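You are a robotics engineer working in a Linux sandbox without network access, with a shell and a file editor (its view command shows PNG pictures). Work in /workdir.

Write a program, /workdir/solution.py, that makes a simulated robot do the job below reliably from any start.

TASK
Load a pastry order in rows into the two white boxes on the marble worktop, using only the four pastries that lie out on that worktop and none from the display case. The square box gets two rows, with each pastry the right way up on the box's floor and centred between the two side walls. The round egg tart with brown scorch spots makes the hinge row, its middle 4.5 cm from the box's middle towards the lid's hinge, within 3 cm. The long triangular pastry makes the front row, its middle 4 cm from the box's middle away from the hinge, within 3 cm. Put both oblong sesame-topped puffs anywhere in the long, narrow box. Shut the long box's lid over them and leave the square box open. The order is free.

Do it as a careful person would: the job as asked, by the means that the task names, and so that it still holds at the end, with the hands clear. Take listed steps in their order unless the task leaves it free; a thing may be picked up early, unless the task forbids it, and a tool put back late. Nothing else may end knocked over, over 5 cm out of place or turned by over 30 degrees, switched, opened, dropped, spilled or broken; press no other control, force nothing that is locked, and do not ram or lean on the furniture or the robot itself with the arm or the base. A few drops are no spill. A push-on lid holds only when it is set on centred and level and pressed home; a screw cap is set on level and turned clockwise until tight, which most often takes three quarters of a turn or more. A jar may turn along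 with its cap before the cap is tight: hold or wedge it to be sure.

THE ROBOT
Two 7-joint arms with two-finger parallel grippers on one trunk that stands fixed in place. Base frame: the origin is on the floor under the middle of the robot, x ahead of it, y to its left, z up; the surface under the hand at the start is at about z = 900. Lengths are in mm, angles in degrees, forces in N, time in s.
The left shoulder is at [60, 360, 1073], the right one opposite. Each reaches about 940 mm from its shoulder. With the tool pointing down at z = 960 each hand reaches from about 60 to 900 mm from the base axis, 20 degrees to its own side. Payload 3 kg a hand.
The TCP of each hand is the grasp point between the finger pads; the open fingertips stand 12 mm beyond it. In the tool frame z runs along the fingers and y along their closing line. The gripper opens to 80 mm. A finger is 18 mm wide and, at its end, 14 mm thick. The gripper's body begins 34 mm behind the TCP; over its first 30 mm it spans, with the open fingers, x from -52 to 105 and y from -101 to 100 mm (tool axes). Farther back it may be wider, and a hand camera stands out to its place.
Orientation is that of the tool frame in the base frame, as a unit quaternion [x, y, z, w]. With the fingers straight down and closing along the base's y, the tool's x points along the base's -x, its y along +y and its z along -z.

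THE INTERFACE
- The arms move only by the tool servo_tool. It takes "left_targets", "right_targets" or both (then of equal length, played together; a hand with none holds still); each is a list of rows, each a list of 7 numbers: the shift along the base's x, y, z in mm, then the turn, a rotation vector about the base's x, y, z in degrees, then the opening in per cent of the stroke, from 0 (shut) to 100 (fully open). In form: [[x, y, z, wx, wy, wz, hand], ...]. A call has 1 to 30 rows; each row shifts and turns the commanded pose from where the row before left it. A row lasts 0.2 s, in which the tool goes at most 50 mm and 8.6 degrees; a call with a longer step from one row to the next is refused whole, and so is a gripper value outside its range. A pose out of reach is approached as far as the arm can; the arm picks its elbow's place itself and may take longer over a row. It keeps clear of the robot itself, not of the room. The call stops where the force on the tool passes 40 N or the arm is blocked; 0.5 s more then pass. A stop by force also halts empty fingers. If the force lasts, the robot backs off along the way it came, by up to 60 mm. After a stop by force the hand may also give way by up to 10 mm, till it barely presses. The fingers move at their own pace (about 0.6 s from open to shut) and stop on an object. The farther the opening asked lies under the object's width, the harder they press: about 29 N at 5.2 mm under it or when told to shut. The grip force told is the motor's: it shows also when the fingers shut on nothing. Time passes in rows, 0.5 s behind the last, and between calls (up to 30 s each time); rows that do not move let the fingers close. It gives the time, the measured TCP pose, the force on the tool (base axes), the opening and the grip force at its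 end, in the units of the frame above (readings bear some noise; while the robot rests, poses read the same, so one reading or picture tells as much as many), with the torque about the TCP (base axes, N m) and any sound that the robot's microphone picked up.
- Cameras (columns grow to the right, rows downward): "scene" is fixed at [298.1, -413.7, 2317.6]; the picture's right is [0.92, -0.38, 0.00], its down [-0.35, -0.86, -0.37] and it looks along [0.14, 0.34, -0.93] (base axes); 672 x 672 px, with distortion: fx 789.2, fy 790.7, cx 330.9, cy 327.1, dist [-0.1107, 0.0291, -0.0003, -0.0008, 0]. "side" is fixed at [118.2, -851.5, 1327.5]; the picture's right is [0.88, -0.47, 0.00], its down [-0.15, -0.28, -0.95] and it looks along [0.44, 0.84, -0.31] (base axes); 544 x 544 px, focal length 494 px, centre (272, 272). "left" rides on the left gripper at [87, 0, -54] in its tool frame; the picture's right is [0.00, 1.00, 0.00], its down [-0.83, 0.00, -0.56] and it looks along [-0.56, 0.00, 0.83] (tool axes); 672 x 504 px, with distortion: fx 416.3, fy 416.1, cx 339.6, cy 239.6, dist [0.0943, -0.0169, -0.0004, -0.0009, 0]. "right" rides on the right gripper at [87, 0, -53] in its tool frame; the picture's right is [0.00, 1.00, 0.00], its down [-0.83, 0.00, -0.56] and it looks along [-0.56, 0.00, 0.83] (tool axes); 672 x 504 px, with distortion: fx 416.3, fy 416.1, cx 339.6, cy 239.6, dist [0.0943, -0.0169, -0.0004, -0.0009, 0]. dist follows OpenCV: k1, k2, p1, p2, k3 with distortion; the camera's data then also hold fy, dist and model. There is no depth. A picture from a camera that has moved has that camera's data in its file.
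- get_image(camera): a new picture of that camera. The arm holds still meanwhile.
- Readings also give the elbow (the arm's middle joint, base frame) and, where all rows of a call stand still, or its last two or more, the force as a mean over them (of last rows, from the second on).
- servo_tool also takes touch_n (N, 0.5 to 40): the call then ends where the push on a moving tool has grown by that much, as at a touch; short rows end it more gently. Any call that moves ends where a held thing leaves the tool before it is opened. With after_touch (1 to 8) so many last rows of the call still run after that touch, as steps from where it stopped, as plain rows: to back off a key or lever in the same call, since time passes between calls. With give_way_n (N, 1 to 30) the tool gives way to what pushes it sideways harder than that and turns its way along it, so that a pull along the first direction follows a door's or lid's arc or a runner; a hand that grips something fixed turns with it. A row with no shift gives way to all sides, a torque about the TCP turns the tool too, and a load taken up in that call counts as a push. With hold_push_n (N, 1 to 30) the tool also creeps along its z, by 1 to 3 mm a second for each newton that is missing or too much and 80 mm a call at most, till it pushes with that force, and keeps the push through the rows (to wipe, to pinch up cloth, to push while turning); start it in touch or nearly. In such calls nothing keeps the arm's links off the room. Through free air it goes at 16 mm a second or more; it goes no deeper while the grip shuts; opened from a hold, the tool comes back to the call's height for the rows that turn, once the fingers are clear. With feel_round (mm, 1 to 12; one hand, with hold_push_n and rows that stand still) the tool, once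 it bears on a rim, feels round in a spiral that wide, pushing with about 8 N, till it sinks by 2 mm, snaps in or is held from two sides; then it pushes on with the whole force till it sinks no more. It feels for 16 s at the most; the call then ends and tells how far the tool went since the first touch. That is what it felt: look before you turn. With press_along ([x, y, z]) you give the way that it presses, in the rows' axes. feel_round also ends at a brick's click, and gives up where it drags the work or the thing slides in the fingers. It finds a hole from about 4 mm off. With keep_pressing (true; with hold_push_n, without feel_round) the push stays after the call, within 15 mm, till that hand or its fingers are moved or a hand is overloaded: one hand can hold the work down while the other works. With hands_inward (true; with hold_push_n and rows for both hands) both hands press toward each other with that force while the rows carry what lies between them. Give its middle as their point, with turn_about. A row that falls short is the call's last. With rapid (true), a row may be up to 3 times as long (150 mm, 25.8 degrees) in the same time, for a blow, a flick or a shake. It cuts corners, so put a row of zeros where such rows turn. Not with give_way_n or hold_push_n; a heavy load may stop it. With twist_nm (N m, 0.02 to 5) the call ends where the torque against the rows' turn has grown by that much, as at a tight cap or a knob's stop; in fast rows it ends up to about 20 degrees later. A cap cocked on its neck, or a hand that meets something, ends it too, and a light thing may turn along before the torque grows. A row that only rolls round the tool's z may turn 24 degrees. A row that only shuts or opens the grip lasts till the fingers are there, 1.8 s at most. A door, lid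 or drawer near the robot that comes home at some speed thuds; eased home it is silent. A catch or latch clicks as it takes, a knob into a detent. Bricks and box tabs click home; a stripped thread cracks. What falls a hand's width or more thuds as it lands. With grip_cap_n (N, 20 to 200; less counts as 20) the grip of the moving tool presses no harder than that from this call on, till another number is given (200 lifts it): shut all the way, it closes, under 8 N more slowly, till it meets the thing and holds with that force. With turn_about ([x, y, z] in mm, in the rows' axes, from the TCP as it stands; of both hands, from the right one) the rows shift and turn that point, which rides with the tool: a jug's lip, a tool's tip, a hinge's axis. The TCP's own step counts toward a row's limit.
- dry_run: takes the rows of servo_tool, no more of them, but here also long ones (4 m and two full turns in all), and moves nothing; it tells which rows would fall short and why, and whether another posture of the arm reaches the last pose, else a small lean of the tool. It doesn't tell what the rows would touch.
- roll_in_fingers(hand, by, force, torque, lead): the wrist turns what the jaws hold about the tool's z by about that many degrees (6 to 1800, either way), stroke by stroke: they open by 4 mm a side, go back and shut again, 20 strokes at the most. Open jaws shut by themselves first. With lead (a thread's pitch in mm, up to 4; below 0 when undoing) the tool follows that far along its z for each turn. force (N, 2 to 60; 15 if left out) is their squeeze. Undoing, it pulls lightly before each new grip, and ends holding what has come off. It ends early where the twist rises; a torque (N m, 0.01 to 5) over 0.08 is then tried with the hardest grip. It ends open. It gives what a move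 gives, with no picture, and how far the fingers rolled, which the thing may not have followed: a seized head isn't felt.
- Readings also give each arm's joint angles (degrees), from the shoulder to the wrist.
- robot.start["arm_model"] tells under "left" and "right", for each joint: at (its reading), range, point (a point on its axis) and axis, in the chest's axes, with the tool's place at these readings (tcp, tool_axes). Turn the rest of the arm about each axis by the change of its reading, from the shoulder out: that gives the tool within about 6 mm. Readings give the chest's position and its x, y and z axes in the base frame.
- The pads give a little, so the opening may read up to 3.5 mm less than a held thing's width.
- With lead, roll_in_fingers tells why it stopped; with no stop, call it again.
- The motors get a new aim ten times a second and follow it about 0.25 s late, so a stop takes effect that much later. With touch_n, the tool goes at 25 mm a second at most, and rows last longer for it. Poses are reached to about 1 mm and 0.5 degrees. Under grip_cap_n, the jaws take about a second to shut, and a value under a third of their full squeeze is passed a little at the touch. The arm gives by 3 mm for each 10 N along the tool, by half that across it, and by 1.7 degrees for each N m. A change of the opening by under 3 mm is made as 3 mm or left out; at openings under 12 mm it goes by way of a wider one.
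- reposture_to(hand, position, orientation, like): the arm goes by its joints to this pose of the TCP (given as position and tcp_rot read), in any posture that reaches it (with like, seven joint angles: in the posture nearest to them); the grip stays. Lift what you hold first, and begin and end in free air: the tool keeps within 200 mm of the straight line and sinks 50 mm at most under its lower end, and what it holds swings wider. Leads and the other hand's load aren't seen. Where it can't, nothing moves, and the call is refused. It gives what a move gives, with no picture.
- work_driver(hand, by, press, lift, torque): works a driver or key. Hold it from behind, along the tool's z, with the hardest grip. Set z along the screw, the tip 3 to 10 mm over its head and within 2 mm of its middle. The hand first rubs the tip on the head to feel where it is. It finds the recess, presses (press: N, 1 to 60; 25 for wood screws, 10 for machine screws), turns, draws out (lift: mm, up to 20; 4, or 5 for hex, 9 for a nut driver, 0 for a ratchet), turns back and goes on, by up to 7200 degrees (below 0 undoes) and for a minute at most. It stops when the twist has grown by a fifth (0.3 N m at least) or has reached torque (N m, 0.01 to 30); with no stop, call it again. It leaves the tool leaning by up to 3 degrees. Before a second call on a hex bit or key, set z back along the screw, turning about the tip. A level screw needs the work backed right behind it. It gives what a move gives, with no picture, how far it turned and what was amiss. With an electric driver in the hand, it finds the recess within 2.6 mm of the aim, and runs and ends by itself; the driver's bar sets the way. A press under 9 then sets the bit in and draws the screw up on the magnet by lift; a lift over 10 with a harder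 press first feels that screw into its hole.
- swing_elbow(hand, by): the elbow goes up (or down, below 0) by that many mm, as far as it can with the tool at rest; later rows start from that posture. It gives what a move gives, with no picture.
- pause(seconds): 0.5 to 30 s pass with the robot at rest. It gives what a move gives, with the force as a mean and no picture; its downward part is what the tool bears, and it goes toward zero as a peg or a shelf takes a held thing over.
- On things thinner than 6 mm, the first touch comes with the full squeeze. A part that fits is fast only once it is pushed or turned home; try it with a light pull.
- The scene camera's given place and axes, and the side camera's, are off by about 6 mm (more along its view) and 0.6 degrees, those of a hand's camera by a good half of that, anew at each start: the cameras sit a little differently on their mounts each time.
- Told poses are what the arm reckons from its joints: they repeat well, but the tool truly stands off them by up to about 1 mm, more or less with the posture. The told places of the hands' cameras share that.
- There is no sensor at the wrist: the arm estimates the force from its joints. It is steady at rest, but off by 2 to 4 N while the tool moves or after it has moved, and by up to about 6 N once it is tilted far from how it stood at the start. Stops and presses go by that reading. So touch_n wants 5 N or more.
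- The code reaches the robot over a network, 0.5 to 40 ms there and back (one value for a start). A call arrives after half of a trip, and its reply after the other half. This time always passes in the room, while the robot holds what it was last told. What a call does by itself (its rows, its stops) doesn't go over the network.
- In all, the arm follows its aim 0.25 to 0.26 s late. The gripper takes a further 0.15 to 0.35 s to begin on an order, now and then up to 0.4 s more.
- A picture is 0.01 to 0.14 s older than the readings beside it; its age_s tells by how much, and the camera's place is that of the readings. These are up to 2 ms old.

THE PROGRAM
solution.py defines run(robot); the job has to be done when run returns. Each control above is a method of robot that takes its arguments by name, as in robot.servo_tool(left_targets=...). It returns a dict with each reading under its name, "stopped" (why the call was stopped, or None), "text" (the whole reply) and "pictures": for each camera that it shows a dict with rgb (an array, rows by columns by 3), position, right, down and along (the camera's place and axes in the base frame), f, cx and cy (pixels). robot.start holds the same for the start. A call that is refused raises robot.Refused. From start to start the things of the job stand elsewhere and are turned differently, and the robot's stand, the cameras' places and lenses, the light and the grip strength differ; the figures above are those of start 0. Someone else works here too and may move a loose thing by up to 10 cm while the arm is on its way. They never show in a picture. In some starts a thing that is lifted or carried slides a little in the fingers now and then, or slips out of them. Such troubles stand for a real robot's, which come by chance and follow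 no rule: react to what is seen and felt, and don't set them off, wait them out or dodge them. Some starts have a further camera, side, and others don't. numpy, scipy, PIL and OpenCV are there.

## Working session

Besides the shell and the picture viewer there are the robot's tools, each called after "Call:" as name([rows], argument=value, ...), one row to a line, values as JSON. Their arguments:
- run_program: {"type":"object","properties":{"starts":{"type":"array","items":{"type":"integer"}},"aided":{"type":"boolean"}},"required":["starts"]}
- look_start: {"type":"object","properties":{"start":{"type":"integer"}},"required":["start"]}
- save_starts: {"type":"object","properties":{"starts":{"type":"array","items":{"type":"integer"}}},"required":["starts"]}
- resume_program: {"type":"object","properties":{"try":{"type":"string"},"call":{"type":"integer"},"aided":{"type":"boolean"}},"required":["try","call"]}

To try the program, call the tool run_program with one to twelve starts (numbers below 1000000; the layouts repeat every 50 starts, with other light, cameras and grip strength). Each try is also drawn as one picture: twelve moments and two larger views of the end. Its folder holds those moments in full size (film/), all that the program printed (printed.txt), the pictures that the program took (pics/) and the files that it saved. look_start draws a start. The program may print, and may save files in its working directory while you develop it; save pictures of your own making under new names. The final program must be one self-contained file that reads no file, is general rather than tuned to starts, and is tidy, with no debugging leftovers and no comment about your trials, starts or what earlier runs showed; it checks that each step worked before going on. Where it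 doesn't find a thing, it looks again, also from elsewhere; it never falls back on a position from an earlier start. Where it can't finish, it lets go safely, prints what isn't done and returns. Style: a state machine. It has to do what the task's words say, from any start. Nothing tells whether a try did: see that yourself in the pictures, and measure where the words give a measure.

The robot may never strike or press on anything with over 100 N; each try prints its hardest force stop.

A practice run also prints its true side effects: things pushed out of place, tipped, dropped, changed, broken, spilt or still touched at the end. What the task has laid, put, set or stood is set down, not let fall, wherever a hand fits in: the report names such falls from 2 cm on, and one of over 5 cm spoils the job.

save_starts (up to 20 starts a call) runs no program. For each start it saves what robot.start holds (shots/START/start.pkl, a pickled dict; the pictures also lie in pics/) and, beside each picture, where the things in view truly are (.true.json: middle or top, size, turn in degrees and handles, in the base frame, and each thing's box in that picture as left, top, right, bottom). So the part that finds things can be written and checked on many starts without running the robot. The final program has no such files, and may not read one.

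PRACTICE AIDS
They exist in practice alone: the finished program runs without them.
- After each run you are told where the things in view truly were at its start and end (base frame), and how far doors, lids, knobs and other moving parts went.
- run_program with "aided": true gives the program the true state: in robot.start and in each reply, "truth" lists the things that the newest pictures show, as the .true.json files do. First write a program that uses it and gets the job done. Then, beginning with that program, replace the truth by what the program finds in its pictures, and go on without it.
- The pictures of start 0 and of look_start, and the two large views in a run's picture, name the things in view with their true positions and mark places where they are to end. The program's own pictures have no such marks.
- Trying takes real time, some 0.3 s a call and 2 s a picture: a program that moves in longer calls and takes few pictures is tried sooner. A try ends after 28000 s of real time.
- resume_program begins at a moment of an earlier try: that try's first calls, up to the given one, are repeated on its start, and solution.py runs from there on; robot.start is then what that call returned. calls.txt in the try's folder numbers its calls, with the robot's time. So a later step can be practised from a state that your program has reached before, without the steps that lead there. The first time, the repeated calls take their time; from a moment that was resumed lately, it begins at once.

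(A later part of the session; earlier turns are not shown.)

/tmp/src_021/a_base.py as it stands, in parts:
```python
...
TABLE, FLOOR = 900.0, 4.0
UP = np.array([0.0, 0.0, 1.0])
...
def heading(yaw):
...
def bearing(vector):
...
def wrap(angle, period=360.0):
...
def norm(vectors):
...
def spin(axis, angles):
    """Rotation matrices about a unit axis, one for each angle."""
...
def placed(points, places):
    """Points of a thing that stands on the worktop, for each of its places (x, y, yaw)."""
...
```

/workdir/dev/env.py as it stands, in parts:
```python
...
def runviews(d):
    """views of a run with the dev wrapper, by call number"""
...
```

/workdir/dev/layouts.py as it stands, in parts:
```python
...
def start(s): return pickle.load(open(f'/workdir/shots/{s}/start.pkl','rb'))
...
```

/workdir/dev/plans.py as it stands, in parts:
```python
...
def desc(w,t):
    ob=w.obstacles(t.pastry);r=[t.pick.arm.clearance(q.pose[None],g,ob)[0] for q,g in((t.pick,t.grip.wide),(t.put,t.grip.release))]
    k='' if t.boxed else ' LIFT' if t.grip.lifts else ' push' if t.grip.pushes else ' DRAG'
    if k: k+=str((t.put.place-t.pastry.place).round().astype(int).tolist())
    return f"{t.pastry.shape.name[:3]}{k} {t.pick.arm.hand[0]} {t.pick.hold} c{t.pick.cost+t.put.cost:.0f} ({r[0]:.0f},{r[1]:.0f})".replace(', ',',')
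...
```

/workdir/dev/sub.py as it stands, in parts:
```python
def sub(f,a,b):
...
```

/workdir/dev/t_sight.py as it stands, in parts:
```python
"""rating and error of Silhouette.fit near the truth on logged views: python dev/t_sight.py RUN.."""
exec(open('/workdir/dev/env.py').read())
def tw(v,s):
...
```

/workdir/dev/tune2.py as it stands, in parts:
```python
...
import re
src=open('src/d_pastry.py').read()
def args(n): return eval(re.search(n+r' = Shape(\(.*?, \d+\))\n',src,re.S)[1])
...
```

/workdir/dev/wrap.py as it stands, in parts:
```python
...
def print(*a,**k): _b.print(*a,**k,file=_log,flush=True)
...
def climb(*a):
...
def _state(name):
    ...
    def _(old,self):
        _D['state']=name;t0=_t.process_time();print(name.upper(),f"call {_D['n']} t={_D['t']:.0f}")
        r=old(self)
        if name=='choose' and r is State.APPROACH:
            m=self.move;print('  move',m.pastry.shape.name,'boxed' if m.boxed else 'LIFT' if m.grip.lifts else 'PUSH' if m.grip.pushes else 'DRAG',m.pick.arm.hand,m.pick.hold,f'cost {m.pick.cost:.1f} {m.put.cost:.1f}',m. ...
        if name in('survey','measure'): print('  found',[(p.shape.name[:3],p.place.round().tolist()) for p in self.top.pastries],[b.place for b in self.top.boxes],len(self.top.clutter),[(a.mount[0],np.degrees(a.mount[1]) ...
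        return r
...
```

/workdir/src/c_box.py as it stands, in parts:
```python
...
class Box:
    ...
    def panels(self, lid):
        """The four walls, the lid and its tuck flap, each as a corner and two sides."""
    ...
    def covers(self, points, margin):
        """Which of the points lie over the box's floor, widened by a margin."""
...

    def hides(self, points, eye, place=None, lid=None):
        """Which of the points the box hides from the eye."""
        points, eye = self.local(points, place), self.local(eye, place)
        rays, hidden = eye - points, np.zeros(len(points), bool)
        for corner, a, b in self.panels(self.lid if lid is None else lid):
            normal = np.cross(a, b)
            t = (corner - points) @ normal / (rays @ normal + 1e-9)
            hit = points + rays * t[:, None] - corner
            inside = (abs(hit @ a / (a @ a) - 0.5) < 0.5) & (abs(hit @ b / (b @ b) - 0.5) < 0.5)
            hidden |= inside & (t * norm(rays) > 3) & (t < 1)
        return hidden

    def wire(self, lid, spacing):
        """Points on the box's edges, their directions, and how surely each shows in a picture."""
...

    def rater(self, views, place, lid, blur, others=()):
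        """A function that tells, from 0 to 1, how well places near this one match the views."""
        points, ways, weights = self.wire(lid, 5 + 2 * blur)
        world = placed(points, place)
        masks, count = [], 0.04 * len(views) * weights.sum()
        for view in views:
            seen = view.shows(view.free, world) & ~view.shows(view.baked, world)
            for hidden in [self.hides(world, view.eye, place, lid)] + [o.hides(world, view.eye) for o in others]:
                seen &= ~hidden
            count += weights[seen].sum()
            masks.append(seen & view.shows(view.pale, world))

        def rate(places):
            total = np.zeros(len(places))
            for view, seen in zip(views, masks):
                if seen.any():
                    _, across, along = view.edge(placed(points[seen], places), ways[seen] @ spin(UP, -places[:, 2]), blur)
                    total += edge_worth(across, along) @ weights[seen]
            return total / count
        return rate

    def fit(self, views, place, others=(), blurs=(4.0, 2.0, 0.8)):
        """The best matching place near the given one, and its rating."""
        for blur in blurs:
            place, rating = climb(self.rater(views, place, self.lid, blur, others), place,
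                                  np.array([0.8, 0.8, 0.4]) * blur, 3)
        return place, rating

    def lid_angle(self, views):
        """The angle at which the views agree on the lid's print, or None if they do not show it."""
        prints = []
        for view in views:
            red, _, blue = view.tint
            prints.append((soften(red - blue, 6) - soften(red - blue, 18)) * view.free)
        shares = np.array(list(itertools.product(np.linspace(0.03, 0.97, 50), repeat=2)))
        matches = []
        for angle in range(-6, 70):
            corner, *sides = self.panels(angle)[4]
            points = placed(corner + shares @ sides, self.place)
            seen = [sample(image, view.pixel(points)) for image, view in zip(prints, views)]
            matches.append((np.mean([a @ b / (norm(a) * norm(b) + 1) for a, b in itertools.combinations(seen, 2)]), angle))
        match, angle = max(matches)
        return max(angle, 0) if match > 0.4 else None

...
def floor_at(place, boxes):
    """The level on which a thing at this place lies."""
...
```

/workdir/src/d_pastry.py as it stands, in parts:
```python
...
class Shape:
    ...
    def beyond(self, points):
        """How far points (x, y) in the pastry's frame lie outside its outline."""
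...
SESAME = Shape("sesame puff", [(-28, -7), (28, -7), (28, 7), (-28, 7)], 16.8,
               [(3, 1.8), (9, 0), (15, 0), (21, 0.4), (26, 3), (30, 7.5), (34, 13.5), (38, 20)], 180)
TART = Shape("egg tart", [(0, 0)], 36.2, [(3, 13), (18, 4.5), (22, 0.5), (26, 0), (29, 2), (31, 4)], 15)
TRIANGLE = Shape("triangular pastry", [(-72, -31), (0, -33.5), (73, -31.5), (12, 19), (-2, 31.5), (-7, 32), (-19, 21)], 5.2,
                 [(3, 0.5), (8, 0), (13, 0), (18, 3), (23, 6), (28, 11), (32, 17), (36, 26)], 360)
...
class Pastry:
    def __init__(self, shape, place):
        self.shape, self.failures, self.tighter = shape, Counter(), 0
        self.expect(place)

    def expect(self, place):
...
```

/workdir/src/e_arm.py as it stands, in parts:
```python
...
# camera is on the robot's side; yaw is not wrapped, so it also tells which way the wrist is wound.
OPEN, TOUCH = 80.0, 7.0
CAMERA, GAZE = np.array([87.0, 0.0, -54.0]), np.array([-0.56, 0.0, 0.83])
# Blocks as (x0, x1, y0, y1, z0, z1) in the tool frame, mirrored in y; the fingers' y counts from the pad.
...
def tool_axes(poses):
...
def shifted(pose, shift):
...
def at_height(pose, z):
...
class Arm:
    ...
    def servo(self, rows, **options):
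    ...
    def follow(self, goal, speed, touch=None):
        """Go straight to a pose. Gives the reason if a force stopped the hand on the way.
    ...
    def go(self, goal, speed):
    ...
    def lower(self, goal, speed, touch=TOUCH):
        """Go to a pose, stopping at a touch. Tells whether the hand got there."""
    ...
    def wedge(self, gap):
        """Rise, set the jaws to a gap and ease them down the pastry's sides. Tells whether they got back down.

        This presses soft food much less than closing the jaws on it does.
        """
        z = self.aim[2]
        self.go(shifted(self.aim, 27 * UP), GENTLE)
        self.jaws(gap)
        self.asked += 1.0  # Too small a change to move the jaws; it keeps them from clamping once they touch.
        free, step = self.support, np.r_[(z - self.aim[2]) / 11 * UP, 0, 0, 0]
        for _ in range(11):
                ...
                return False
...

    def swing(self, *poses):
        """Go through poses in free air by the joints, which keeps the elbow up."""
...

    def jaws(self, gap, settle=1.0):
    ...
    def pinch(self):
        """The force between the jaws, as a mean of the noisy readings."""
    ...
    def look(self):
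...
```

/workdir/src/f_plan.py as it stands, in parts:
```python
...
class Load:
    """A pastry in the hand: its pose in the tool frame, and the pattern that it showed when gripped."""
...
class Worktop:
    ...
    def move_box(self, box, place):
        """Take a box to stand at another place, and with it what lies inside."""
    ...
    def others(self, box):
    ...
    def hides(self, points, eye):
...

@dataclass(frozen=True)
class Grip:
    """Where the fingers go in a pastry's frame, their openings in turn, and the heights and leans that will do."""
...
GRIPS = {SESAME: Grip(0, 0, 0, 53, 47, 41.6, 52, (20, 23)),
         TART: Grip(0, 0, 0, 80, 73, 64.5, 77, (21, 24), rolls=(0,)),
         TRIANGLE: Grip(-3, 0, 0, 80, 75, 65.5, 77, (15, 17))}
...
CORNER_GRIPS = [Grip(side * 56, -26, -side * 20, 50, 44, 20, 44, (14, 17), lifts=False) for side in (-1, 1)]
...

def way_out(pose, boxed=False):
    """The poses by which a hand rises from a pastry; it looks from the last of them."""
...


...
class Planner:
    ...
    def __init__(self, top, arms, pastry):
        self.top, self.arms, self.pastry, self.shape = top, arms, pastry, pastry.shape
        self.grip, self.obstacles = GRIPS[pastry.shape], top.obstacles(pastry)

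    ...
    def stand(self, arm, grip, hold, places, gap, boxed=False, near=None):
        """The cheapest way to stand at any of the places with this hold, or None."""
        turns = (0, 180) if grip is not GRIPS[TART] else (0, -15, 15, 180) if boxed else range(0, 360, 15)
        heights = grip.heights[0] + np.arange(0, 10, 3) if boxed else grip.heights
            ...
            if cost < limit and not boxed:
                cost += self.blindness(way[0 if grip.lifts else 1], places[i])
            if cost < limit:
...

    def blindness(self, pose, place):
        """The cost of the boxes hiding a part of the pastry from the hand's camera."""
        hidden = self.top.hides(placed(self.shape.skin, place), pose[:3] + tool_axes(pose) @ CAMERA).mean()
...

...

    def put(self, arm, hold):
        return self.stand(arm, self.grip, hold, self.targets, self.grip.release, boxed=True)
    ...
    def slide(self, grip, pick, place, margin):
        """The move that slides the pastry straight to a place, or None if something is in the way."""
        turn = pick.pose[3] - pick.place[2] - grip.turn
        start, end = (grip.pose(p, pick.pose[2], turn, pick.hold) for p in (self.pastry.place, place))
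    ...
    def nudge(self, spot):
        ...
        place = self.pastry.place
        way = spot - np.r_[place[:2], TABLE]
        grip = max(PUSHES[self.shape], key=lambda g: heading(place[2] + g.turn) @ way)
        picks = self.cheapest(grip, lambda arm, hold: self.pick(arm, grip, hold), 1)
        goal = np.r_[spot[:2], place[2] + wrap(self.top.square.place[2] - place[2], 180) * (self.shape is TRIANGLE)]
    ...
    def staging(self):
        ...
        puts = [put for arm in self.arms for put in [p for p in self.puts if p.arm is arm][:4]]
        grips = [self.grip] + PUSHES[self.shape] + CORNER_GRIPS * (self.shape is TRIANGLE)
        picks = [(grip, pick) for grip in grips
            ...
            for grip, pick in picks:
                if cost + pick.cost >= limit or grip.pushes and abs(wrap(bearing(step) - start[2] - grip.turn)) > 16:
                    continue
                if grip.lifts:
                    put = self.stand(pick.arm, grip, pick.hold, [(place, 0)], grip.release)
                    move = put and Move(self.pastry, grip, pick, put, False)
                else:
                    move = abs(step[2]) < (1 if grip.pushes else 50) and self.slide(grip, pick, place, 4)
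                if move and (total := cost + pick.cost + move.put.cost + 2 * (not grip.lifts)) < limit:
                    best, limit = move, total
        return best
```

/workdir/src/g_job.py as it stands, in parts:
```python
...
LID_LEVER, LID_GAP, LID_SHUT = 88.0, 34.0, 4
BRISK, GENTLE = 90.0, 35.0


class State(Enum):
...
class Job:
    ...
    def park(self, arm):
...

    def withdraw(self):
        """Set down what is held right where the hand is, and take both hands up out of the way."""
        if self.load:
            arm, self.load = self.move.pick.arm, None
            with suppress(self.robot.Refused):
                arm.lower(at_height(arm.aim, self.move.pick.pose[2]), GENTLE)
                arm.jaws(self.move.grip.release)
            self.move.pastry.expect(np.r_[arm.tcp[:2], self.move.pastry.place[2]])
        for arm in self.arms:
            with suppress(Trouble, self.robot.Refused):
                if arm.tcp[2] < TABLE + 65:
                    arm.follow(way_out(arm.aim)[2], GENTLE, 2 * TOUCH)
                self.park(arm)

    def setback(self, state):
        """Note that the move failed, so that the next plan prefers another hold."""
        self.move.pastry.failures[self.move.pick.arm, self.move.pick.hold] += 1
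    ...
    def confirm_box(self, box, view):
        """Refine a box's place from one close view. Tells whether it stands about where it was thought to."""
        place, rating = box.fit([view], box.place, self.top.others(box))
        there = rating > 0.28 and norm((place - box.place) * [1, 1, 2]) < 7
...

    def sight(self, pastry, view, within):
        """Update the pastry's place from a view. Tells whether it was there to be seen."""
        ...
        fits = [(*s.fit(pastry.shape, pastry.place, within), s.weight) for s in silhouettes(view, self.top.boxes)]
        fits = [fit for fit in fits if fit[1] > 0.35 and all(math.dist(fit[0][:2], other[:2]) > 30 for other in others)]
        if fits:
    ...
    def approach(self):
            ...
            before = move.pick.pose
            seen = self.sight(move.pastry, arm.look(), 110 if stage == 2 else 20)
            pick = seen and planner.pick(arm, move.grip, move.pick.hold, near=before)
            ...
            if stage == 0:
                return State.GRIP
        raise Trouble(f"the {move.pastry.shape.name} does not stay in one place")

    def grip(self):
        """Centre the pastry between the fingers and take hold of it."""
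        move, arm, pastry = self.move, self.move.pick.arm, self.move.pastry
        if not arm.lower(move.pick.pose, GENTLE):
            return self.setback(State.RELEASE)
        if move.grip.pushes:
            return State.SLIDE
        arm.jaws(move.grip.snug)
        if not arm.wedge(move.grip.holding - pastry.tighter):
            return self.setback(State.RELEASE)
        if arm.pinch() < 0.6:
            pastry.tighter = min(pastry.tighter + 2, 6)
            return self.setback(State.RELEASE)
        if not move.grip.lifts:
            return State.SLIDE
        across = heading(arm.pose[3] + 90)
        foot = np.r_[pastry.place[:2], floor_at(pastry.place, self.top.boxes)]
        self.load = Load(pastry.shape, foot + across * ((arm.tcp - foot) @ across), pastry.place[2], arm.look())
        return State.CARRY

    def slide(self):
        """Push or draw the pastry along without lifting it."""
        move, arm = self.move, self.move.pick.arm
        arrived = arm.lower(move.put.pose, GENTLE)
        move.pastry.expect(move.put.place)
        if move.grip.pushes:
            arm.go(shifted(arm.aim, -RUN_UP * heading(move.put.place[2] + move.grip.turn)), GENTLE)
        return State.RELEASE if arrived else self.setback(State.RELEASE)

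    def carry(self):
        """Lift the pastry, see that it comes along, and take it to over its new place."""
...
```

```bash
cd /workdir && export OMP_NUM_THREADS=1 OPENBLAS_NUM_THREADS=1 && cat > /tmp/e3.py <<'E'
import sys;sys.path.insert(0,'/workdir/dev')
from sub import sub
def cut(f,a,b,new):
    s=open('/workdir/'+f).read();i=s.index(a);j=s.index(b,i);open('/workdir/'+f,'w').write(s[:i]+new+s[j:])
f='src/f_plan.py'
cut(f,'@dataclass(frozen=True)\nclass Grip','def way_out(','''class Means(Enum):
    LIFT = auto()
    PUSH = auto()
    DRAG = auto()


@dataclass(frozen=True)
class Grip:
    """Where the fingers go in a pastry's frame, their openings, and the heights, turns and leans that will do."""
    means: Means
    x: float
    y: float
    heights: tuple
    wide: float
    release: float
    snug: float = 0
    holding: float = 0
    turns: tuple = (0, 180)
    rolls: tuple = (0,)

    @cached_property
    def holds(self):
        """(cost, (pitch, roll)), the surest hold first."""
        return sorted((abs(pitch) / 6 + abs(roll), (pitch, roll)) for pitch in PITCHES for roll in self.rolls)

    def pose(self, place, z, turn, hold):
        return np.r_[placed(np.array([[self.x, self.y, 0]]), place)[0, :2], z, place[2] + turn, hold]

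    def run_up(self, place):
        """How the fingers travel before a push meets the pastry."""
        return 6.0 * heading(place[2] + self.turns[0]) * (self.means is Means.PUSH)


def pushing(shape, way, gap=34):
    """The grip in which the sides of both fingers touch a pastry to push it that way."""
    faces = np.array([(9, side * (gap / 2 + y), 0) for side in (-1, 1) for y in (0, 12)]) @ spin(UP, -way)
    back = next(d for d in range(120, 0, -1) if shape.beyond((faces - d * heading(way))[:, :2]).min() < 0)
    return Grip(Means.PUSH, *(-back * heading(way))[:2], (22, 27), gap, gap, turns=(way, way + 180))


PITCHES = (0, -5, -9, -13, -18, -25, -33, 8, 16, 25, 33, 42, 52)
ROLLS, ALL_ROUND = (0, -5, 5, -10, 10), tuple(range(0, 360, 15))
LIFTS = {SESAME: Grip(Means.LIFT, 0, 0, (20, 23), wide=52, release=52, snug=47, holding=41.6, rolls=ROLLS),
         TART: Grip(Means.LIFT, 0, 0, (21, 24), wide=80, release=77, snug=73, holding=65.3, turns=ALL_ROUND),
         TRIANGLE: Grip(Means.LIFT, -3, 0, (15, 17), wide=80, release=77, snug=75, holding=65.5, rolls=ROLLS)}
PUSHES = {SESAME: [pushing(SESAME, way) for way in (90, -90)] + [pushing(SESAME, way, 20) for way in (0, 180)],
          TART: [pushing(TART, way) for way in range(0, 360, 45)],
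          TRIANGLE: [pushing(TRIANGLE, way) for way in (90, -90)]}
DRAGS = {SESAME: Grip(Means.DRAG, 0, 0, (44,), wide=20, release=20),
         TART: Grip(Means.DRAG, 0, 0, (40,), wide=24, release=24, turns=ALL_ROUND),
         TRIANGLE: Grip(Means.DRAG, 0, -8, (44,), wide=16, release=16, turns=ALL_ROUND)}


''')
sub(f,'self.grip, self.obstacles = GRIPS[pastry.shape]','self.grip, self.obstacles = LIFTS[pastry.shape]')
sub(f,'turns = (0, 180) if grip is not GRIPS[TART] else (0, -15, 15, 180) if boxed else range(0, 360, 15)','turns = [turn for turn in grip.turns if not boxed or abs(wrap(turn, 180)) < 20]')
sub(f,'way[0 if grip.lifts else 1]','way[0 if grip.means is Means.LIFT else 1]')
cut(f,'''        """The cost of the boxes hiding''','    def put(self','''        """The cost of the boxes hiding the pastry's near half from the hand's camera."""
        skin, eye = placed(self.shape.skin, place), pose[:3] + tool_axes(pose) @ CAMERA
        hidden = self.top.hides(skin[np.argsort(norm(skin - eye))[:len(skin) // 2]], eye).mean()
        return 20 * hidden ** 2 if hidden < 0.5 else np.inf

    def pick(self, arm, grip, hold, near=None):
        place = self.pastry.place - grip.run_up(self.pastry.place)
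        return self.stand(arm, grip, hold, [(place, 0)], grip.wide, near=near)

''')
sub(f,'turn = pick.pose[3] - pick.place[2] - grip.turn','turn = pick.pose[3] - pick.place[2]')
sub(f,'''        way = spot - np.r_[place[:2], TABLE]
        grip = max(PUSHES[self.shape], key=lambda g: heading(place[2] + g.turn) @ way)
''','''        grip = max(PUSHES[self.shape], key=lambda g: g.run_up(place) @ (spot - self.pastry.foot))
''')
sub(f,'grips = [self.grip] + PUSHES[self.shape] + CORNER_GRIPS * (self.shape is TRIANGLE)','grips = [self.grip, *PUSHES[self.shape], DRAGS[self.shape]]')
sub(f,'''                if cost + pick.cost >= limit or grip.pushes and abs(wrap(bearing(step) - start[2] - grip.turn)) > 16:
                    continue
                if grip.lifts:
''','''                if cost + pick.cost >= limit:
                    continue
                if grip.means is Means.LIFT:
''')
sub(f,'''                    move = abs(step[2]) < (1 if grip.pushes else 50) and self.slide(grip, pick, place, 4)
                if move and (total := cost + pick.cost + move.put.cost + 2 * (not grip.lifts)) < limit:
''','''                    ahead = grip.means is Means.DRAG or abs(wrap(bearing(step) - bearing(grip.run_up(start)))) < 16
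                    move = ahead and step[2] == 0 and self.slide(grip, pick, place, 4)
                if move and (total := cost + pick.cost + move.put.cost + 3 * (grip.means is Means.DRAG)) < limit:
''')
f='src/e_arm.py'
cut(f,'        free, step = self.support,','    def swing(self','''        free = self.support
        for _ in range(25):
            if self.aim[2] < z + 0.1 or self.support - free > 12:
                break
            self.step_down(min(2.5, self.aim[2] - z))
        return self.tcp[2] < z + 3

    def bear_down(self, force, depth):
        """Go down in tiny steps till the fingertips bear on something with a force. Tells whether they do."""
        readings = []
        for _ in range(round(depth / 0.7)):
            self.step_down(0.7)
            readings.append(self.support)
            if self.support - np.percentile(readings, 35) > force:
                return True
        return False

    def step_down(self, step):
        stopped = self.servo([(0, 0, -step, 0, 0, 0)])
        self.aim = self.pose if stopped else shifted(self.aim, -step * UP)

''')
f='src/g_job.py'
cut(f,'    def withdraw(self)','    def setback(','''    def withdraw(self):
        """Set down what is held right where the hand is, and take both hands up out of the way."""
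        if self.load:
            arm, self.load = self.move.pick.arm, None
            with suppress(self.robot.Refused):
                arm.lower(at_height(arm.aim, self.move.pick.pose[2] + FLOOR), GENTLE)
                arm.jaws(self.move.grip.release)
            self.move.pastry.expect(np.r_[arm.tcp[:2], self.move.pastry.place[2]])
        for arm in self.arms:
            with suppress(Trouble, self.robot.Refused):
                if arm.tcp[2] < TABLE + 65:
                    arm.jaws(min(arm.asked + 10, OPEN))
                    arm.follow(way_out(arm.aim)[2], GENTLE, 2 * TOUCH)
                self.park(arm)

''')
cut(f,'    def grip(self)','    def carry(self)','''    def grip(self):
        """Centre the pastry between the fingers, take hold of it and note how it looks there."""
        move, arm, pastry = self.move, self.move.pick.arm, self.move.pastry
        if not arm.lower(move.pick.pose, GENTLE):
            return self.setback(State.RELEASE)
        arm.jaws(move.grip.snug)
        seated = arm.wedge(move.grip.holding + pastry.oversize)
        if not seated or arm.pinch() < 0.6:
            pastry.oversize = np.clip(pastry.oversize + (-2 if seated else 1), -6, 3)
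            return self.setback(State.RELEASE)
        across = heading(arm.pose[3] + 90)
        foot = np.r_[pastry.place[:2], floor_at(pastry.place, self.top.boxes)]
        self.load = Load(pastry.shape, foot + across * ((arm.tcp - foot) @ across), pastry.place[2], arm.look())
        return State.CARRY

    def slide(self):
        """Push the pastry along, or draw it with the fingertips resting lightly on its top."""
        move, arm = self.move, self.move.pick.arm
        if move.grip.means is Means.DRAG:
            ready = arm.lower(shifted(move.pick.pose, 11 * UP), GENTLE) and arm.bear_down(2.5, 18)
        else:
            ready = arm.lower(move.pick.pose, GENTLE)
        if not ready or not arm.lower(at_height(move.put.pose, arm.aim[2]), GENTLE):
            return self.setback(State.RELEASE)
        move.pastry.expect(move.put.place)
        arm.go(shifted(arm.aim, -move.grip.run_up(move.put.place)), GENTLE)
        return State.RELEASE

''')
sub(f,'''                return State.GRIP
''','''                return State.GRIP if move.grip.means is Means.LIFT else State.SLIDE
''')
sub(f,'def sight(self, pastry, view, within):','def sight(self, pastry, view, within, least=0.35):')
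sub(f,'if fit[1] > 0.35 and all','if fit[1] > least and all')
sub(f,'self.sight(move.pastry, arm.look(), 110 if stage == 2 else 20)','self.sight(move.pastry, arm.look(), *((110, 0.35) if stage == 2 else (20, 0.22)))')
sub('dev/wrap.py',"'LIFT' if m.grip.lifts else 'PUSH' if m.grip.pushes else 'DRAG'","m.grip.means.name")
sub('dev/plans.py',"' LIFT' if t.grip.lifts else ' push' if t.grip.pushes else ' DRAG'","' '+t.grip.means.name")
open('/workdir/dev/sub.py','a').write('''def cut(f,a,b,new):
    s=open('/workdir/'+f).read();i=s.index(a);j=s.index(b,i);open('/workdir/'+f,'w').write(s[:i]+new+s[j:])
''')
E
python /tmp/e3.py && dev/mk '' && cat > dev/t_confirm.py <<'E'
exec(open('/workdir/dev/t_sight.py').read().split("if __name__")[0])
rng=np.random.default_rng(0)
for d in sys.argv[1:]:
    s=int(d.split('start')[1])%50;last=''
    for n,l in runviews(d).items():
        first=l.tag=='set_down' and last!='set_down';last=l.tag
        if not first or n>640: continue
        v=l();w=tw(v,s);B=[b for b in w.boxes if b.covers(v.tcp,0)]
        if not B: continue
        b=B[0];o=[]
        def fit(p):
            q=p
            for blur in (2.0,0.8):
                rate=b.rater([v],q,b.lid,blur,w.others(b));q,r=climb(lambda P:rate(P)-K*(norm((P-p)*[1,1,2]))**2,q,np.array([0.8,0.8,0.4])*blur,3)
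            return q,r
        r0=b.rater([v],b.place,b.lid,4,w.others(b))(b.place[None])[0]
        for K in(0.002,0.006):
            E=[fit(b.place+rng.normal(size=3)*[1.5,1.5,0.6]) for _ in range(5)];o.append(f'| e{max(norm((q-b.place)[:2]) for q,r in E):.1f} r{min(r for q,r in E):.2f}')
        W=[fit(b.place+heading(rng.uniform(0,360))*rng.uniform(20,90))[1] for _ in range(6)]
        print(d[4:],n,b.name[:3],round(v.gap),f'{r0:.2f}',*o,'wrong',np.sort(W)[-3:])
E
python dev/t_confirm.py 022_start32 020_start11 022_start0 022_start34 022_start4 020_start15 > /tmp/s1.txt 2>&1 & python dev/plans.py 0 4 8 9 10 15 36 > /tmp/p0.txt; wait; cat /tmp/s1.txt /tmp/p0.txt
```

```text
built
start32 163 lon 43 0.41 | e0.2 r0.46 | e0.4 r0.46 wrong [0.1  0.11 0.14]
start32 238 lon 43 0.55 | e0.6 r0.51 | e0.7 r0.45 wrong [0.07 0.07 0.11]
start32 378 squ 67 0.40 | e2.5 r0.29 | e2.2 r0.27 wrong [0.06 0.08 0.16]
start32 459 squ 66 0.29 | e2.0 r0.34 | e1.8 r0.29 wrong [0.09 0.1  0.13]
start32 614 squ 65 0.43 | e1.6 r0.35 | e1.7 r0.39 wrong [0.09 0.1  0.12]
start11 124 lon 43 0.47 | e1.1 r0.38 | e1.1 r0.32 wrong [0.05 0.07 0.09]
start11 173 lon 43 0.38 | e1.6 r0.30 | e1.6 r0.21 wrong [0.05 0.06 0.07]
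start11 294 squ 65 0.35 | e6.3 r0.33 | e2.4 r0.33 wrong [0.05 0.06 0.09]
start11 353 squ 66 0.41 | e1.8 r0.38 | e2.3 r0.33 wrong [0.1  0.19 0.2 ]
start0 132 lon 43 0.47 | e1.3 r0.39 | e2.7 r0.33 wrong [0.05 0.14 0.17]
start0 194 squ 67 0.50 | e2.3 r0.46 | e1.7 r0.43 wrong [0.07 0.1  0.17]
start0 334 lon 42 0.46 | e0.9 r0.34 | e4.4 r0.28 wrong [0.11 0.11 0.13]
start0 446 squ 67 0.42 | e1.9 r0.50 | e3.5 r0.42 wrong [0.02 0.03 0.05]
start0 535 squ 65 0.35 | e1.0 r0.46 | e1.0 r0.43 wrong [0.05 0.09 0.12]
start34 145 lon 42 0.47 | e0.8 r0.49 | e1.0 r0.47 wrong [0.1  0.19 0.32]
start34 202 lon 42 0.45 | e0.4 r0.48 | e0.4 r0.41 wrong [0.15 0.19 0.26]
start34 309 squ 67 0.41 | e0.9 r0.37 | e2.4 r0.32 wrong [0.08 0.1  0.14]
start34 381 squ 64 0.48 | e0.6 r0.40 | e1.4 r0.36 wrong [0.07 0.09 0.2 ]
start34 439 squ 64 0.49 | e0.7 r0.45 | e0.6 r0.36 wrong [0.07 0.11 0.16]
start4 126 lon 42 0.41 | e1.2 r0.46 | e1.3 r0.37 wrong [0.04 0.08 0.17]
start4 567 squ 65 0.33 | e1.5 r0.33 | e1.6 r0.30 wrong [0.08 0.09 0.09]
start4 626 squ 65 0.32 | e0.9 r0.37 | e1.4 r0.31 wrong [0.06 0.07 0.08]
start15 143 lon 43 0.49 | e0.9 r0.46 | e1.2 r0.38 wrong [0.05 0.06 0.14]
start15 197 lon 42 0.54 | e0.5 r0.51 | e0.7 r0.46 wrong [0.05 0.06 0.08]
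start15 274 lon 43 0.53 | e0.8 r0.49 | e0.6 r0.47 wrong [0.08 0.21 0.32]
start15 349 lon 42 0.54 | e0.9 r0.43 | e0.9 r0.34 wrong [0.1  0.12 0.31]
start15 416 lon 43 0.61 | e1.4 r0.50 | e1.0 r0.45 wrong [0.07 0.09 0.2 ]
start15 508 lon 42 0.55 | e0.5 r0.50 | e0.6 r0.45 wrong [0.11 0.18 0.33]
0 ses r (-18,0) c8 (9,6) | ses DRAG[-67,-74,0] r (0,0) c0 (14,26) | ses r (-18,0) c8 (9,6) | tri l (0,0) c6 (8,4) | nudge (0, 0) | egg l (-5,0) c2 (11,7) 29
4 ses l (-18,0) c8 (9,6) | ses LIFT[1,-70,0] r (0,0) c1 (11,11) | ses l (-18,0) c8 (9,6) | tri DRAG[-15,-280,0] l (-33,0) c9 (17,26) | tri l (0,0) c6 (8,4) | nudge (-9, 0) | egg l (-13,0) c5 (10,7) 38
8 ses r (-18,0) c8 (9,6) | ses r (-18,5) c13 (8,6) | tri DRAG[-10,99,0] l (-13,0) c2 (22,30) | tri l (0,0) c6 (8,4) | nudge (-9, 0) | egg l (-13,0) c5 (10,7) 16
9 ses r (-18,0) c9 (9,6) | ses r (-9,5) c23 (6,8) | tri DRAG[2,130,0] l (0,0) c0 (12,30) | tri l (0,0) c6 (8,4) | nudge (-9, 0) | egg l (-18,0) c7 (9,8) 21
10 ses l (-18,0) c9 (9,6) | ses r (-18,0) c9 (9,6) | tri DRAG[-99,16,0] l (-25,0) c5 (13,26) | tri l (0,0) c6 (8,4) | nudge (0, 0) | egg l (-25,0) c10 (9,8) 25
15 ses l (-18,0) c9 (9,6) | ses l (-25,0) c14 (8,5) | tri l (0,5) c13 (3,5) | nudge (0, 0) | egg DRAG[-106,75,0] l (-33,0) c20 (2,22) | egg l (-5,0) c2 (11,7) 24
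36 ses l (-18,0) c9 (9,6) | ses PUSH[-77,64,0] r (0,0) c0 (13,13) | ses l (-13,-5) c13 (6,4) | tri DRAG[-4,70,0] l (0,0) c0 (21,30) | tri l (-5,0) c7 (7,4) | nudge (-5, 0) | egg l (-18,0) c7 (10,8) 49
```

```bash
cd /workdir && python - <<'E'
import sys;sys.path.insert(0,'/workdir/dev')
from sub import *
cut('src/c_box.py','    def fit(self','    def lid_angle','''    def fit(self, views, near, others=(), blurs=(4.0, 2.0, 0.8), pull=0.0):
        """The best matching place near a given one, which may pull on it, and its rating."""
        place = near
        for blur in blurs:
            rate = self.rater(views, place, blur, others)
            place, rating = climb(lambda places: rate(places) - pull * norm((places - near) * [1, 1, 2]) ** 2,
                                  place, np.array([0.8, 0.8, 0.4]) * blur, 3)
        return place, rating

''')
f='src/c_box.py'
sub(f,'def rater(self, views, place, lid, blur, others=()):','def rater(self, views, place, blur, others):')
sub(f,'self.wire(lid, 5 + 2 * blur)','self.wire(self.lid, 5 + 2 * blur)')
sub(f,'self.hides(world, view.eye, place, lid)','self.hides(world, view.eye, place)')
sub(f,'def hides(self, points, eye, place=None, lid=None):','def hides(self, points, eye, place=None):')
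sub(f,'self.panels(self.lid if lid is None else lid)','self.panels(self.lid)')
cut('src/g_job.py','        place, rating = box.fit([view], box.place','    def sight','''        place, rating = box.fit([view], box.place, self.top.others(box), blurs=(2.0, 0.8), pull=0.003)
        if rating > 0.24:
            self.top.move_box(box, place)
        return rating > 0.24

''')
E
dev/mk ''
```

```text
built
```

Call:
run_program(starts=[4,0,15,8,10,36], aided=true)

```text
start 4: the program ran to its end; ended at 172 s after 99 calls; force stops 0; side effects: pork puff is still touched; picture: runs/024_start4/film.png
truly, at the start (base frame, mm): portuguese egg tart middle [537.0, 525.0, 915.0], turned -122.0 degrees; four-tart box top [624.0, 257.0, 901.0], turned 87.0 degrees; curry puff middle [476.0, 307.0, 918.0], turned -93.0 degrees; sesame pork puff middle [595.0, 102.0, 919.0], turned 91.0 degrees; long puff box top [624.0, -159.0, 901.0], turned 179.0 degrees; sesame pork puff middle [438.0, 10.0, 919.0], turned 112.0 degrees; long puff box lid middle [623.0, -216.0, 1008.0], turned to 98.0 degrees (shut 0.0, open 115.0); four-tart box lid middle [493.0, 264.0, 1038.0], turned to 115.0 degrees (shut 0.0, open 115.0); long puff box middle [624.0, -159.0, 926.0], turned 179.0 degrees; four-tart box middle [624.0, 257.0, 925.0], turned 87.0 degrees; tongs middle [588.0, -324.0, 915.0], turned -3.0 degrees
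truly, at the end (base frame, mm): portuguese egg tart middle [537.0, 525.0, 915.0], turned -122.0 degrees; four-tart box top [624.0, 257.0, 901.0], turned 87.0 degrees; curry puff middle [476.0, 307.0, 918.0], turned -93.0 degrees; sesame pork puff middle [595.0, 102.0, 919.0], turned 91.0 degrees; sesame pork puff middle [438.0, 10.0, 919.0], turned 112.0 degrees; long puff box lid middle [623.0, -216.0, 1008.0], turned to 98.0 degrees (shut 0.0, open 115.0); long puff box middle [624.0, -159.0, 926.0], turned 179.0 degrees; four-tart box lid middle [493.0, 264.0, 1038.0], turned to 115.0 degrees (shut 0.0, open 115.0); four-tart box middle [624.0, 257.0, 925.0], turned 87.0 degrees; deep steel pan middle [623.0, -142.0, 713.0], turned -93.0 degrees; tongs middle [588.0, -324.0, 915.0], turned -3.0 degrees; deep steel pan middle [647.0, 278.0, 713.0], turned -93.0 degrees
truly, parts that move: long puff box lid turns from 0 (shut) to 115 (open) degrees: 98 at the start, 98 to 98 on the way, 98 at the end; four-tart box lid turns from 0 (shut) to 115 (open) degrees: 115 at the start, 115 to 115 on the way, 115 at the end
EXCEPTION

start 0: the program ran to its end; ended at 177 s after 105 calls; force stops 0; side effects: pork puff is still touched; picture: runs/024_start0/film.png
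truly, at the start (base frame, mm): portuguese egg tart middle [656.0, 321.0, 915.0], turned -117.0 degrees; four-tart box top [636.0, 88.0, 901.0], turned -86.0 degrees; curry puff middle [471.0, 408.0, 918.0], turned -86.0 degrees; sesame pork puff middle [664.0, -48.0, 919.0], turned -162.0 degrees; long puff box top [705.0, -308.0, 901.0], turned -86.0 degrees; sesame pork puff middle [474.0, -285.0, 919.0], turned -87.0 degrees; long puff box lid middle [762.0, -304.0, 1008.0], turned to 98.0 degrees (shut 0.0, open 115.0); four-tart box lid middle [767.0, 97.0, 1038.0], turned to 115.0 degrees (shut 0.0, open 115.0); four-tart box middle [636.0, 88.0, 925.0], turned -86.0 degrees; long puff box middle [705.0, -308.0, 926.0], turned -86.0 degrees
truly, at the end (base frame, mm): portuguese egg tart middle [656.0, 321.0, 915.0], turned -117.0 degrees; four-tart box top [636.0, 88.0, 901.0], turned -86.0 degrees; curry puff middle [471.0, 408.0, 918.0], turned -86.0 degrees; sesame pork puff middle [664.0, -48.0, 919.0], turned -162.0 degrees; long puff box top [705.0, -308.0, 901.0], turned -86.0 degrees; sesame pork puff middle [474.0, -285.0, 919.0], turned -87.0 degrees; long puff box lid middle [762.0, -304.0, 1008.0], turned to 98.0 degrees (shut 0.0, open 115.0); long puff box middle [705.0, -308.0, 926.0], turned -86.0 degrees; tongs middle [676.0, -536.0, 915.0], turned 4.0 degrees; deep steel pan middle [666.0, -55.0, 713.0], turned -86.0 degrees; four-tart box middle [636.0, 88.0, 925.0], turned -86.0 degrees
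truly, parts that move: long puff box lid turns from 0 (shut) to 115 (open) degrees: 98 at the start, 98 to 98 on the way, 98 at the end; four-tart box lid turns from 0 (shut) to 115 (open) degrees: 115 at the start, 115 to 115 on the way, 115 at the end
EXCEPTION

start 15: the program ran to its end; ended at 200 s after 117 calls; force stops 0; side effects: pork puff is still touched; picture: runs/024_start15/film.png
truly, at the start (base frame, mm): portuguese egg tart middle [649.0, 440.0, 915.0], turned 10.0 degrees; four-tart box top [608.0, 282.0, 901.0], turned -12.0 degrees; curry puff middle [432.0, 372.0, 918.0], turned -94.0 degrees; sesame pork puff middle [543.0, -154.0, 919.0], turned 155.0 degrees; long puff box top [638.0, -6.0, 901.0], turned 96.0 degrees; sesame pork puff middle [412.0, -177.0, 919.0], turned 138.0 degrees; long puff box lid middle [581.0, -13.0, 1008.0], turned to 98.0 degrees (shut 0.0, open 115.0); long puff box middle [638.0, -6.0, 926.0], turned 96.0 degrees; four-tart box lid middle [636.0, 410.0, 1038.0], turned to 115.0 degrees (shut 0.0, open 115.0); tongs middle [544.0, -307.0, 915.0], turned -4.0 degrees; four-tart box middle [608.0, 282.0, 925.0], turned -12.0 degrees
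truly, at the end (base frame, mm): portuguese egg tart middle [649.0, 440.0, 915.0], turned 10.0 degrees; four-tart box top [608.0, 282.0, 901.0], turned -12.0 degrees; curry puff middle [432.0, 372.0, 918.0], turned -94.0 degrees; sesame pork puff middle [543.0, -154.0, 919.0], turned 155.0 degrees; long puff box top [638.0, -6.0, 901.0], turned 96.0 degrees; sesame pork puff middle [413.0, -176.0, 919.0], turned 138.0 degrees; long puff box lid middle [581.0, -13.0, 1008.0], turned to 98.0 degrees (shut 0.0, open 115.0); tongs middle [544.0, -307.0, 915.0], turned -4.0 degrees; long puff box middle [638.0, -6.0, 926.0], turned 96.0 degrees; deep steel pan middle [581.0, -130.0, 713.0], turned -94.0 degrees
truly, parts that move: long puff box lid turns from 0 (shut) to 115 (open) degrees: 98 at the start, 98 to 98 on the way, 98 at the end; four-tart box lid turns from 0 (shut) to 115 (open) degrees: 115 at the start, 115 to 115 on the way, 115 at the end
EXCEPTION

start 8: the program ran to its end; ended at 193 s after 109 calls; force stops 0; side effects: pork puff is still touched; picture: runs/024_start8/film.png
truly, at the start (base frame, mm): portuguese egg tart middle [616.0, 612.0, 915.0], turned -100.0 degrees; four-tart box top [610.0, 386.0, 901.0], turned 83.0 degrees; curry puff middle [428.0, 460.0, 918.0], turned -84.0 degrees; sesame pork puff middle [508.0, -100.0, 919.0], turned -44.0 degrees; long puff box top [661.0, 152.0, 901.0], turned 22.0 degrees; sesame pork puff middle [658.0, -60.0, 919.0], turned 29.0 degrees; long puff box lid middle [640.0, 205.0, 1008.0], turned to 98.0 degrees (shut 0.0, open 115.0); four-tart box lid middle [480.0, 402.0, 1038.0], turned to 115.0 degrees (shut 0.0, open 115.0); four-tart box middle [610.0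, 386.0, 925.0], turned 83.0 degrees; tongs middle [659.0, -210.0, 915.0], turned 6.0 degrees; long puff box middle [661.0, 152.0, 926.0], turned 22.0 degrees
truly, at the end (base frame, mm): portuguese egg tart middle [616.0, 612.0, 915.0], turned -100.0 degrees; four-tart box top [610.0, 386.0, 901.0], turned 83.0 degrees; curry puff middle [428.0, 460.0, 918.0], turned -84.0 degrees; sesame pork puff middle [508.0, -100.0, 919.0], turned -44.0 degrees; long puff box top [661.0, 152.0, 901.0], turned 22.0 degrees; sesame pork puff middle [657.0, -59.0, 919.0], turned 28.0 degrees; long puff box lid middle [640.0, 205.0, 1008.0], turned to 98.0 degrees (shut 0.0, open 115.0); tongs middle [659.0, -210.0, 915.0], turned 6.0 degrees; long puff box middle [661.0, 152.0, 926.0], turned 22.0 degrees; deep steel pan middle [663.0, 0.0, 713.0], turned -84.0 degrees; four-tart box lid middle [480.0, 402.0, 1038.0], turned to 115.0 degrees (shut 0.0, open 115.0); four-tart box middle [610.0, 386.0, 925.0], turned 83.0 degrees
truly, parts that move: long puff box lid turns from 0 (shut) to 115 (open) degrees: 98 at the start, 98 to 98 on the way, 98 at the end; four-tart box lid turns from 0 (shut) to 115 (open) degrees: 115 at the start, 115 to 115 on the way, 115 at the end
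EXCEPTION

start 10: the program ran to its end; ended at 214 s after 122 calls; force stops 0; side effects: pork puff is still touched; picture: runs/024_start10/film.png
truly, at the start (base frame, mm): portuguese egg tart middle [593.0, 569.0, 915.0], turned 107.0 degrees; four-tart box top [506.0, 330.0, 901.0], turned -2.0 degrees; curry puff middle [486.0, 546.0, 918.0], turned -84.0 degrees; sesame pork puff middle [552.0, -114.0, 919.0], turned 145.0 degrees; long puff box top [572.0, 109.0, 901.0], turned 114.0 degrees; sesame pork puff middle [402.0, -4.0, 919.0], turned 152.0 degrees; long puff box lid middle [519.0, 86.0, 1008.0], turned to 98.0 degrees (shut 0.0, open 115.0); four-tart box lid middle [512.0, 461.0, 1038.0], turned to 115.0 degrees (shut 0.0, open 115.0); four-tart box middle [506.0, 330.0, 925.0], turned -2.0 degrees; long puff box middle [572.0, 109.0, 926.0], turned 114.0 degrees; tongs middle [584.0, -270.0, 915.0], turned 6.0 degrees
truly, at the end (base frame, mm): portuguese egg tart middle [593.0, 569.0, 915.0], turned 107.0 degrees; four-tart box top [506.0, 330.0, 901.0], turned -2.0 degrees; curry puff middle [486.0, 546.0, 918.0], turned -84.0 degrees; sesame pork puff middle [552.0, -114.0, 919.0], turned 145.0 degrees; long puff box top [572.0, 109.0, 901.0], turned 114.0 degrees; sesame pork puff middle [402.0, -4.0, 919.0], turned 152.0 degrees; long puff box lid middle [519.0, 86.0, 1008.0], turned to 98.0 degrees (shut 0.0, open 115.0); long puff box middle [572.0, 109.0, 926.0], turned 114.0 degrees; deep steel pan middle [584.0, -41.0, 713.0], turned -84.0 degrees; tongs middle [584.0, -270.0, 915.0], turned 6.0 degrees; four-tart box middle [506.0, 330.0, 925.0], turned -2.0 degrees; four-tart box lid middle [512.0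, 461.0, 1038.0], turned to 115.0 degrees (shut 0.0, open 115.0)
truly, parts that move: long puff box lid turns from 0 (shut) to 115 (open) degrees: 98 at the start, 98 to 98 on the way, 98 at the end; four-tart box lid turns from 0 (shut) to 115 (open) degrees: 115 at the start, 115 to 115 on the way, 115 at the end
EXCEPTION

start 36: the program ran to its end; ended at 182 s after 106 calls; force stops 0; side effects: pork puff is still touched; picture: runs/024_start36/film.png
truly, at the start (base frame, mm): portuguese egg tart middle [549.0, 481.0, 915.0], turned -65.0 degrees; four-tart box top [637.0, 119.0, 901.0], turned 90.0 degrees; curry puff middle [410.0, 171.0, 918.0], turned -87.0 degrees; sesame pork puff middle [470.0, -137.0, 919.0], turned 46.0 degrees; long puff box top [670.0, -126.0, 901.0], turned 151.0 degrees; sesame pork puff middle [637.0, -351.0, 919.0], turned 155.0 degrees; long puff box lid middle [642.0, -177.0, 1008.0], turned to 98.0 degrees (shut 0.0, open 115.0); four-tart box lid middle [506.0, 120.0, 1038.0], turned to 115.0 degrees (shut 0.0, open 115.0); four-tart box middle [637.0, 119.0, 925.0], turned 90.0 degrees; tongs middle [598.0, -532.0, 915.0], turned 3.0 degrees; long puff box middle [670.0, -126.0, 926.0], turned 151.0 degrees
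truly, at the end (base frame, mm): portuguese egg tart middle [549.0, 481.0, 915.0], turned -65.0 degrees; four-tart box top [637.0, 119.0, 901.0], turned 90.0 degrees; curry puff middle [410.0, 171.0, 918.0], turned -87.0 degrees; sesame pork puff middle [469.0, -137.0, 919.0], turned 46.0 degrees; long puff box top [670.0, -126.0, 901.0], turned 151.0 degrees; sesame pork puff middle [637.0, -351.0, 919.0], turned 155.0 degrees; long puff box lid middle [642.0, -177.0, 1008.0], turned to 98.0 degrees (shut 0.0, open 115.0); long puff box middle [670.0, -126.0, 926.0], turned 151.0 degrees; four-tart box lid middle [506.0, 120.0, 1038.0], turned to 115.0 degrees (shut 0.0, open 115.0); four-tart box middle [637.0, 119.0, 925.0], turned 90.0 degrees; tongs middle [598.0, -532.0, 915.0], turned 3.0 degrees
truly, parts that move: long puff box lid turns from 0 (shut) to 115 (open) degrees: 98 at the start, 98 to 98 on the way, 98 at the end; four-tart box lid turns from 0 (shut) to 115 (open) degrees: 115 at the start, 115 to 115 on the way, 115 at the end
EXCEPTION
```

```bash
cd /workdir && tail -4 runs/024_start4/out.txt | cut -c1-200; python - <<'E'
import sys;sys.path.insert(0,'/workdir/dev')
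from sub import *
sub('src/d_pastry.py','self.tighter','self.oversize')
sub('src/g_job.py','BRISK, GENTLE = 90.0, 35.0\n','')
sub('src/e_arm.py','OPEN, TOUCH = 80.0, 7.0\n','OPEN, TOUCH, BRISK, GENTLE = 80.0, 7.0, 90.0, 35.0\n')
E
cat > dev/lint.py <<'E'
"""attributes that are read but defined nowhere, and names defined but never used"""
import ast,glob,builtins,re,collections
src=''.join(open(f).read() for f in sorted(glob.glob('/workdir/src/*.py')));T=ast.parse(src)
import numpy as np,cv2,math,itertools
from scipy.spatial import KDTree
from scipy.spatial.transform import Rotation
known=set().union(*map(dir,(np,np.ndarray,np.linalg,np.maximum,cv2,math,itertools,KDTree,Rotation,list,dict,set,str,builtins)))|{'start','Refused','servo_tool','reposture_to','pause','get_image','name'}
D=set();U=set()
for n in ast.walk(T):
    if isinstance(n,(ast.FunctionDef,ast.ClassDef)): D.add(n.name)
    if isinstance(n,ast.arg): D.add(n.arg)
    if isinstance(n,ast.alias): D.add(n.asname or n.name)
    if isinstance(n,(ast.Name,ast.Attribute)): (D if isinstance(n.ctx,ast.Store) else U).add(getattr(n,'id',None) or n.attr)
print('undefined',U-D-known,'unused',{d for d in D-U if d.upper() not in U and d not in('_','__init__')},'long',[i+1 for i,l in enumerate(src.split('\n')) if len(l)>140])
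E
python dev/lint.py; sed -i 's#^cd /tmp#python dev/lint.py; cd /tmp#' dev/mk; dev/mk ''
```

```text
                                           ^^^^^^^^^^^^^^^
AttributeError: 'Pastry' object has no attribute 'oversize'

END calls 99 t 172.4 cpu 37.342144288
undefined {'trouble'} unused set() long []
undefined {'trouble'} unused set() long []
built
```

Call:
run_program(starts=[4], aided=true)

```text
start 4: the program ran to its end; ended at 837 s after 649 calls; force stops 0; side effects: none; picture: runs/025_start4/film.png
truly, at the start (base frame, mm): portuguese egg tart middle [537.0, 525.0, 915.0], turned -122.0 degrees; four-tart box top [624.0, 257.0, 901.0], turned 87.0 degrees; curry puff middle [476.0, 307.0, 918.0], turned -93.0 degrees; sesame pork puff middle [595.0, 102.0, 919.0], turned 91.0 degrees; long puff box top [624.0, -159.0, 901.0], turned 179.0 degrees; sesame pork puff middle [438.0, 10.0, 919.0], turned 112.0 degrees; long puff box lid middle [623.0, -216.0, 1008.0], turned to 98.0 degrees (shut 0.0, open 115.0); four-tart box lid middle [493.0, 264.0, 1038.0], turned to 115.0 degrees (shut 0.0, open 115.0); long puff box middle [624.0, -159.0, 926.0], turned 179.0 degrees; four-tart box middle [624.0, 257.0, 925.0], turned 87.0 degrees; tongs middle [588.0, -324.0, 915.0], turned -3.0 degrees
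truly, at the end (base frame, mm): portuguese egg tart middle [579.0, 259.0, 919.0], turned 91.0 degrees; four-tart box top [624.0, 257.0, 901.0], turned 87.0 degrees; curry puff middle [660.0, 255.0, 922.0], turned -93.0 degrees; sesame pork puff middle [660.0, -162.0, 923.0], turned 90.0 degrees; sesame pork puff middle [586.0, -158.0, 923.0], turned 85.0 degrees; long puff box lid middle [625.0, -154.0, 952.0], turned to -0.0 degrees (shut 0.0, open 115.0)
truly, parts that move: long puff box lid turns from 0 (shut) to 115 (open) degrees: 98 at the start, -0 to 98 on the way, -0 at the end; four-tart box lid turns from 0 (shut) to 115 (open) degrees: 115 at the start, 115 to 115 on the way, 115 at the end
```

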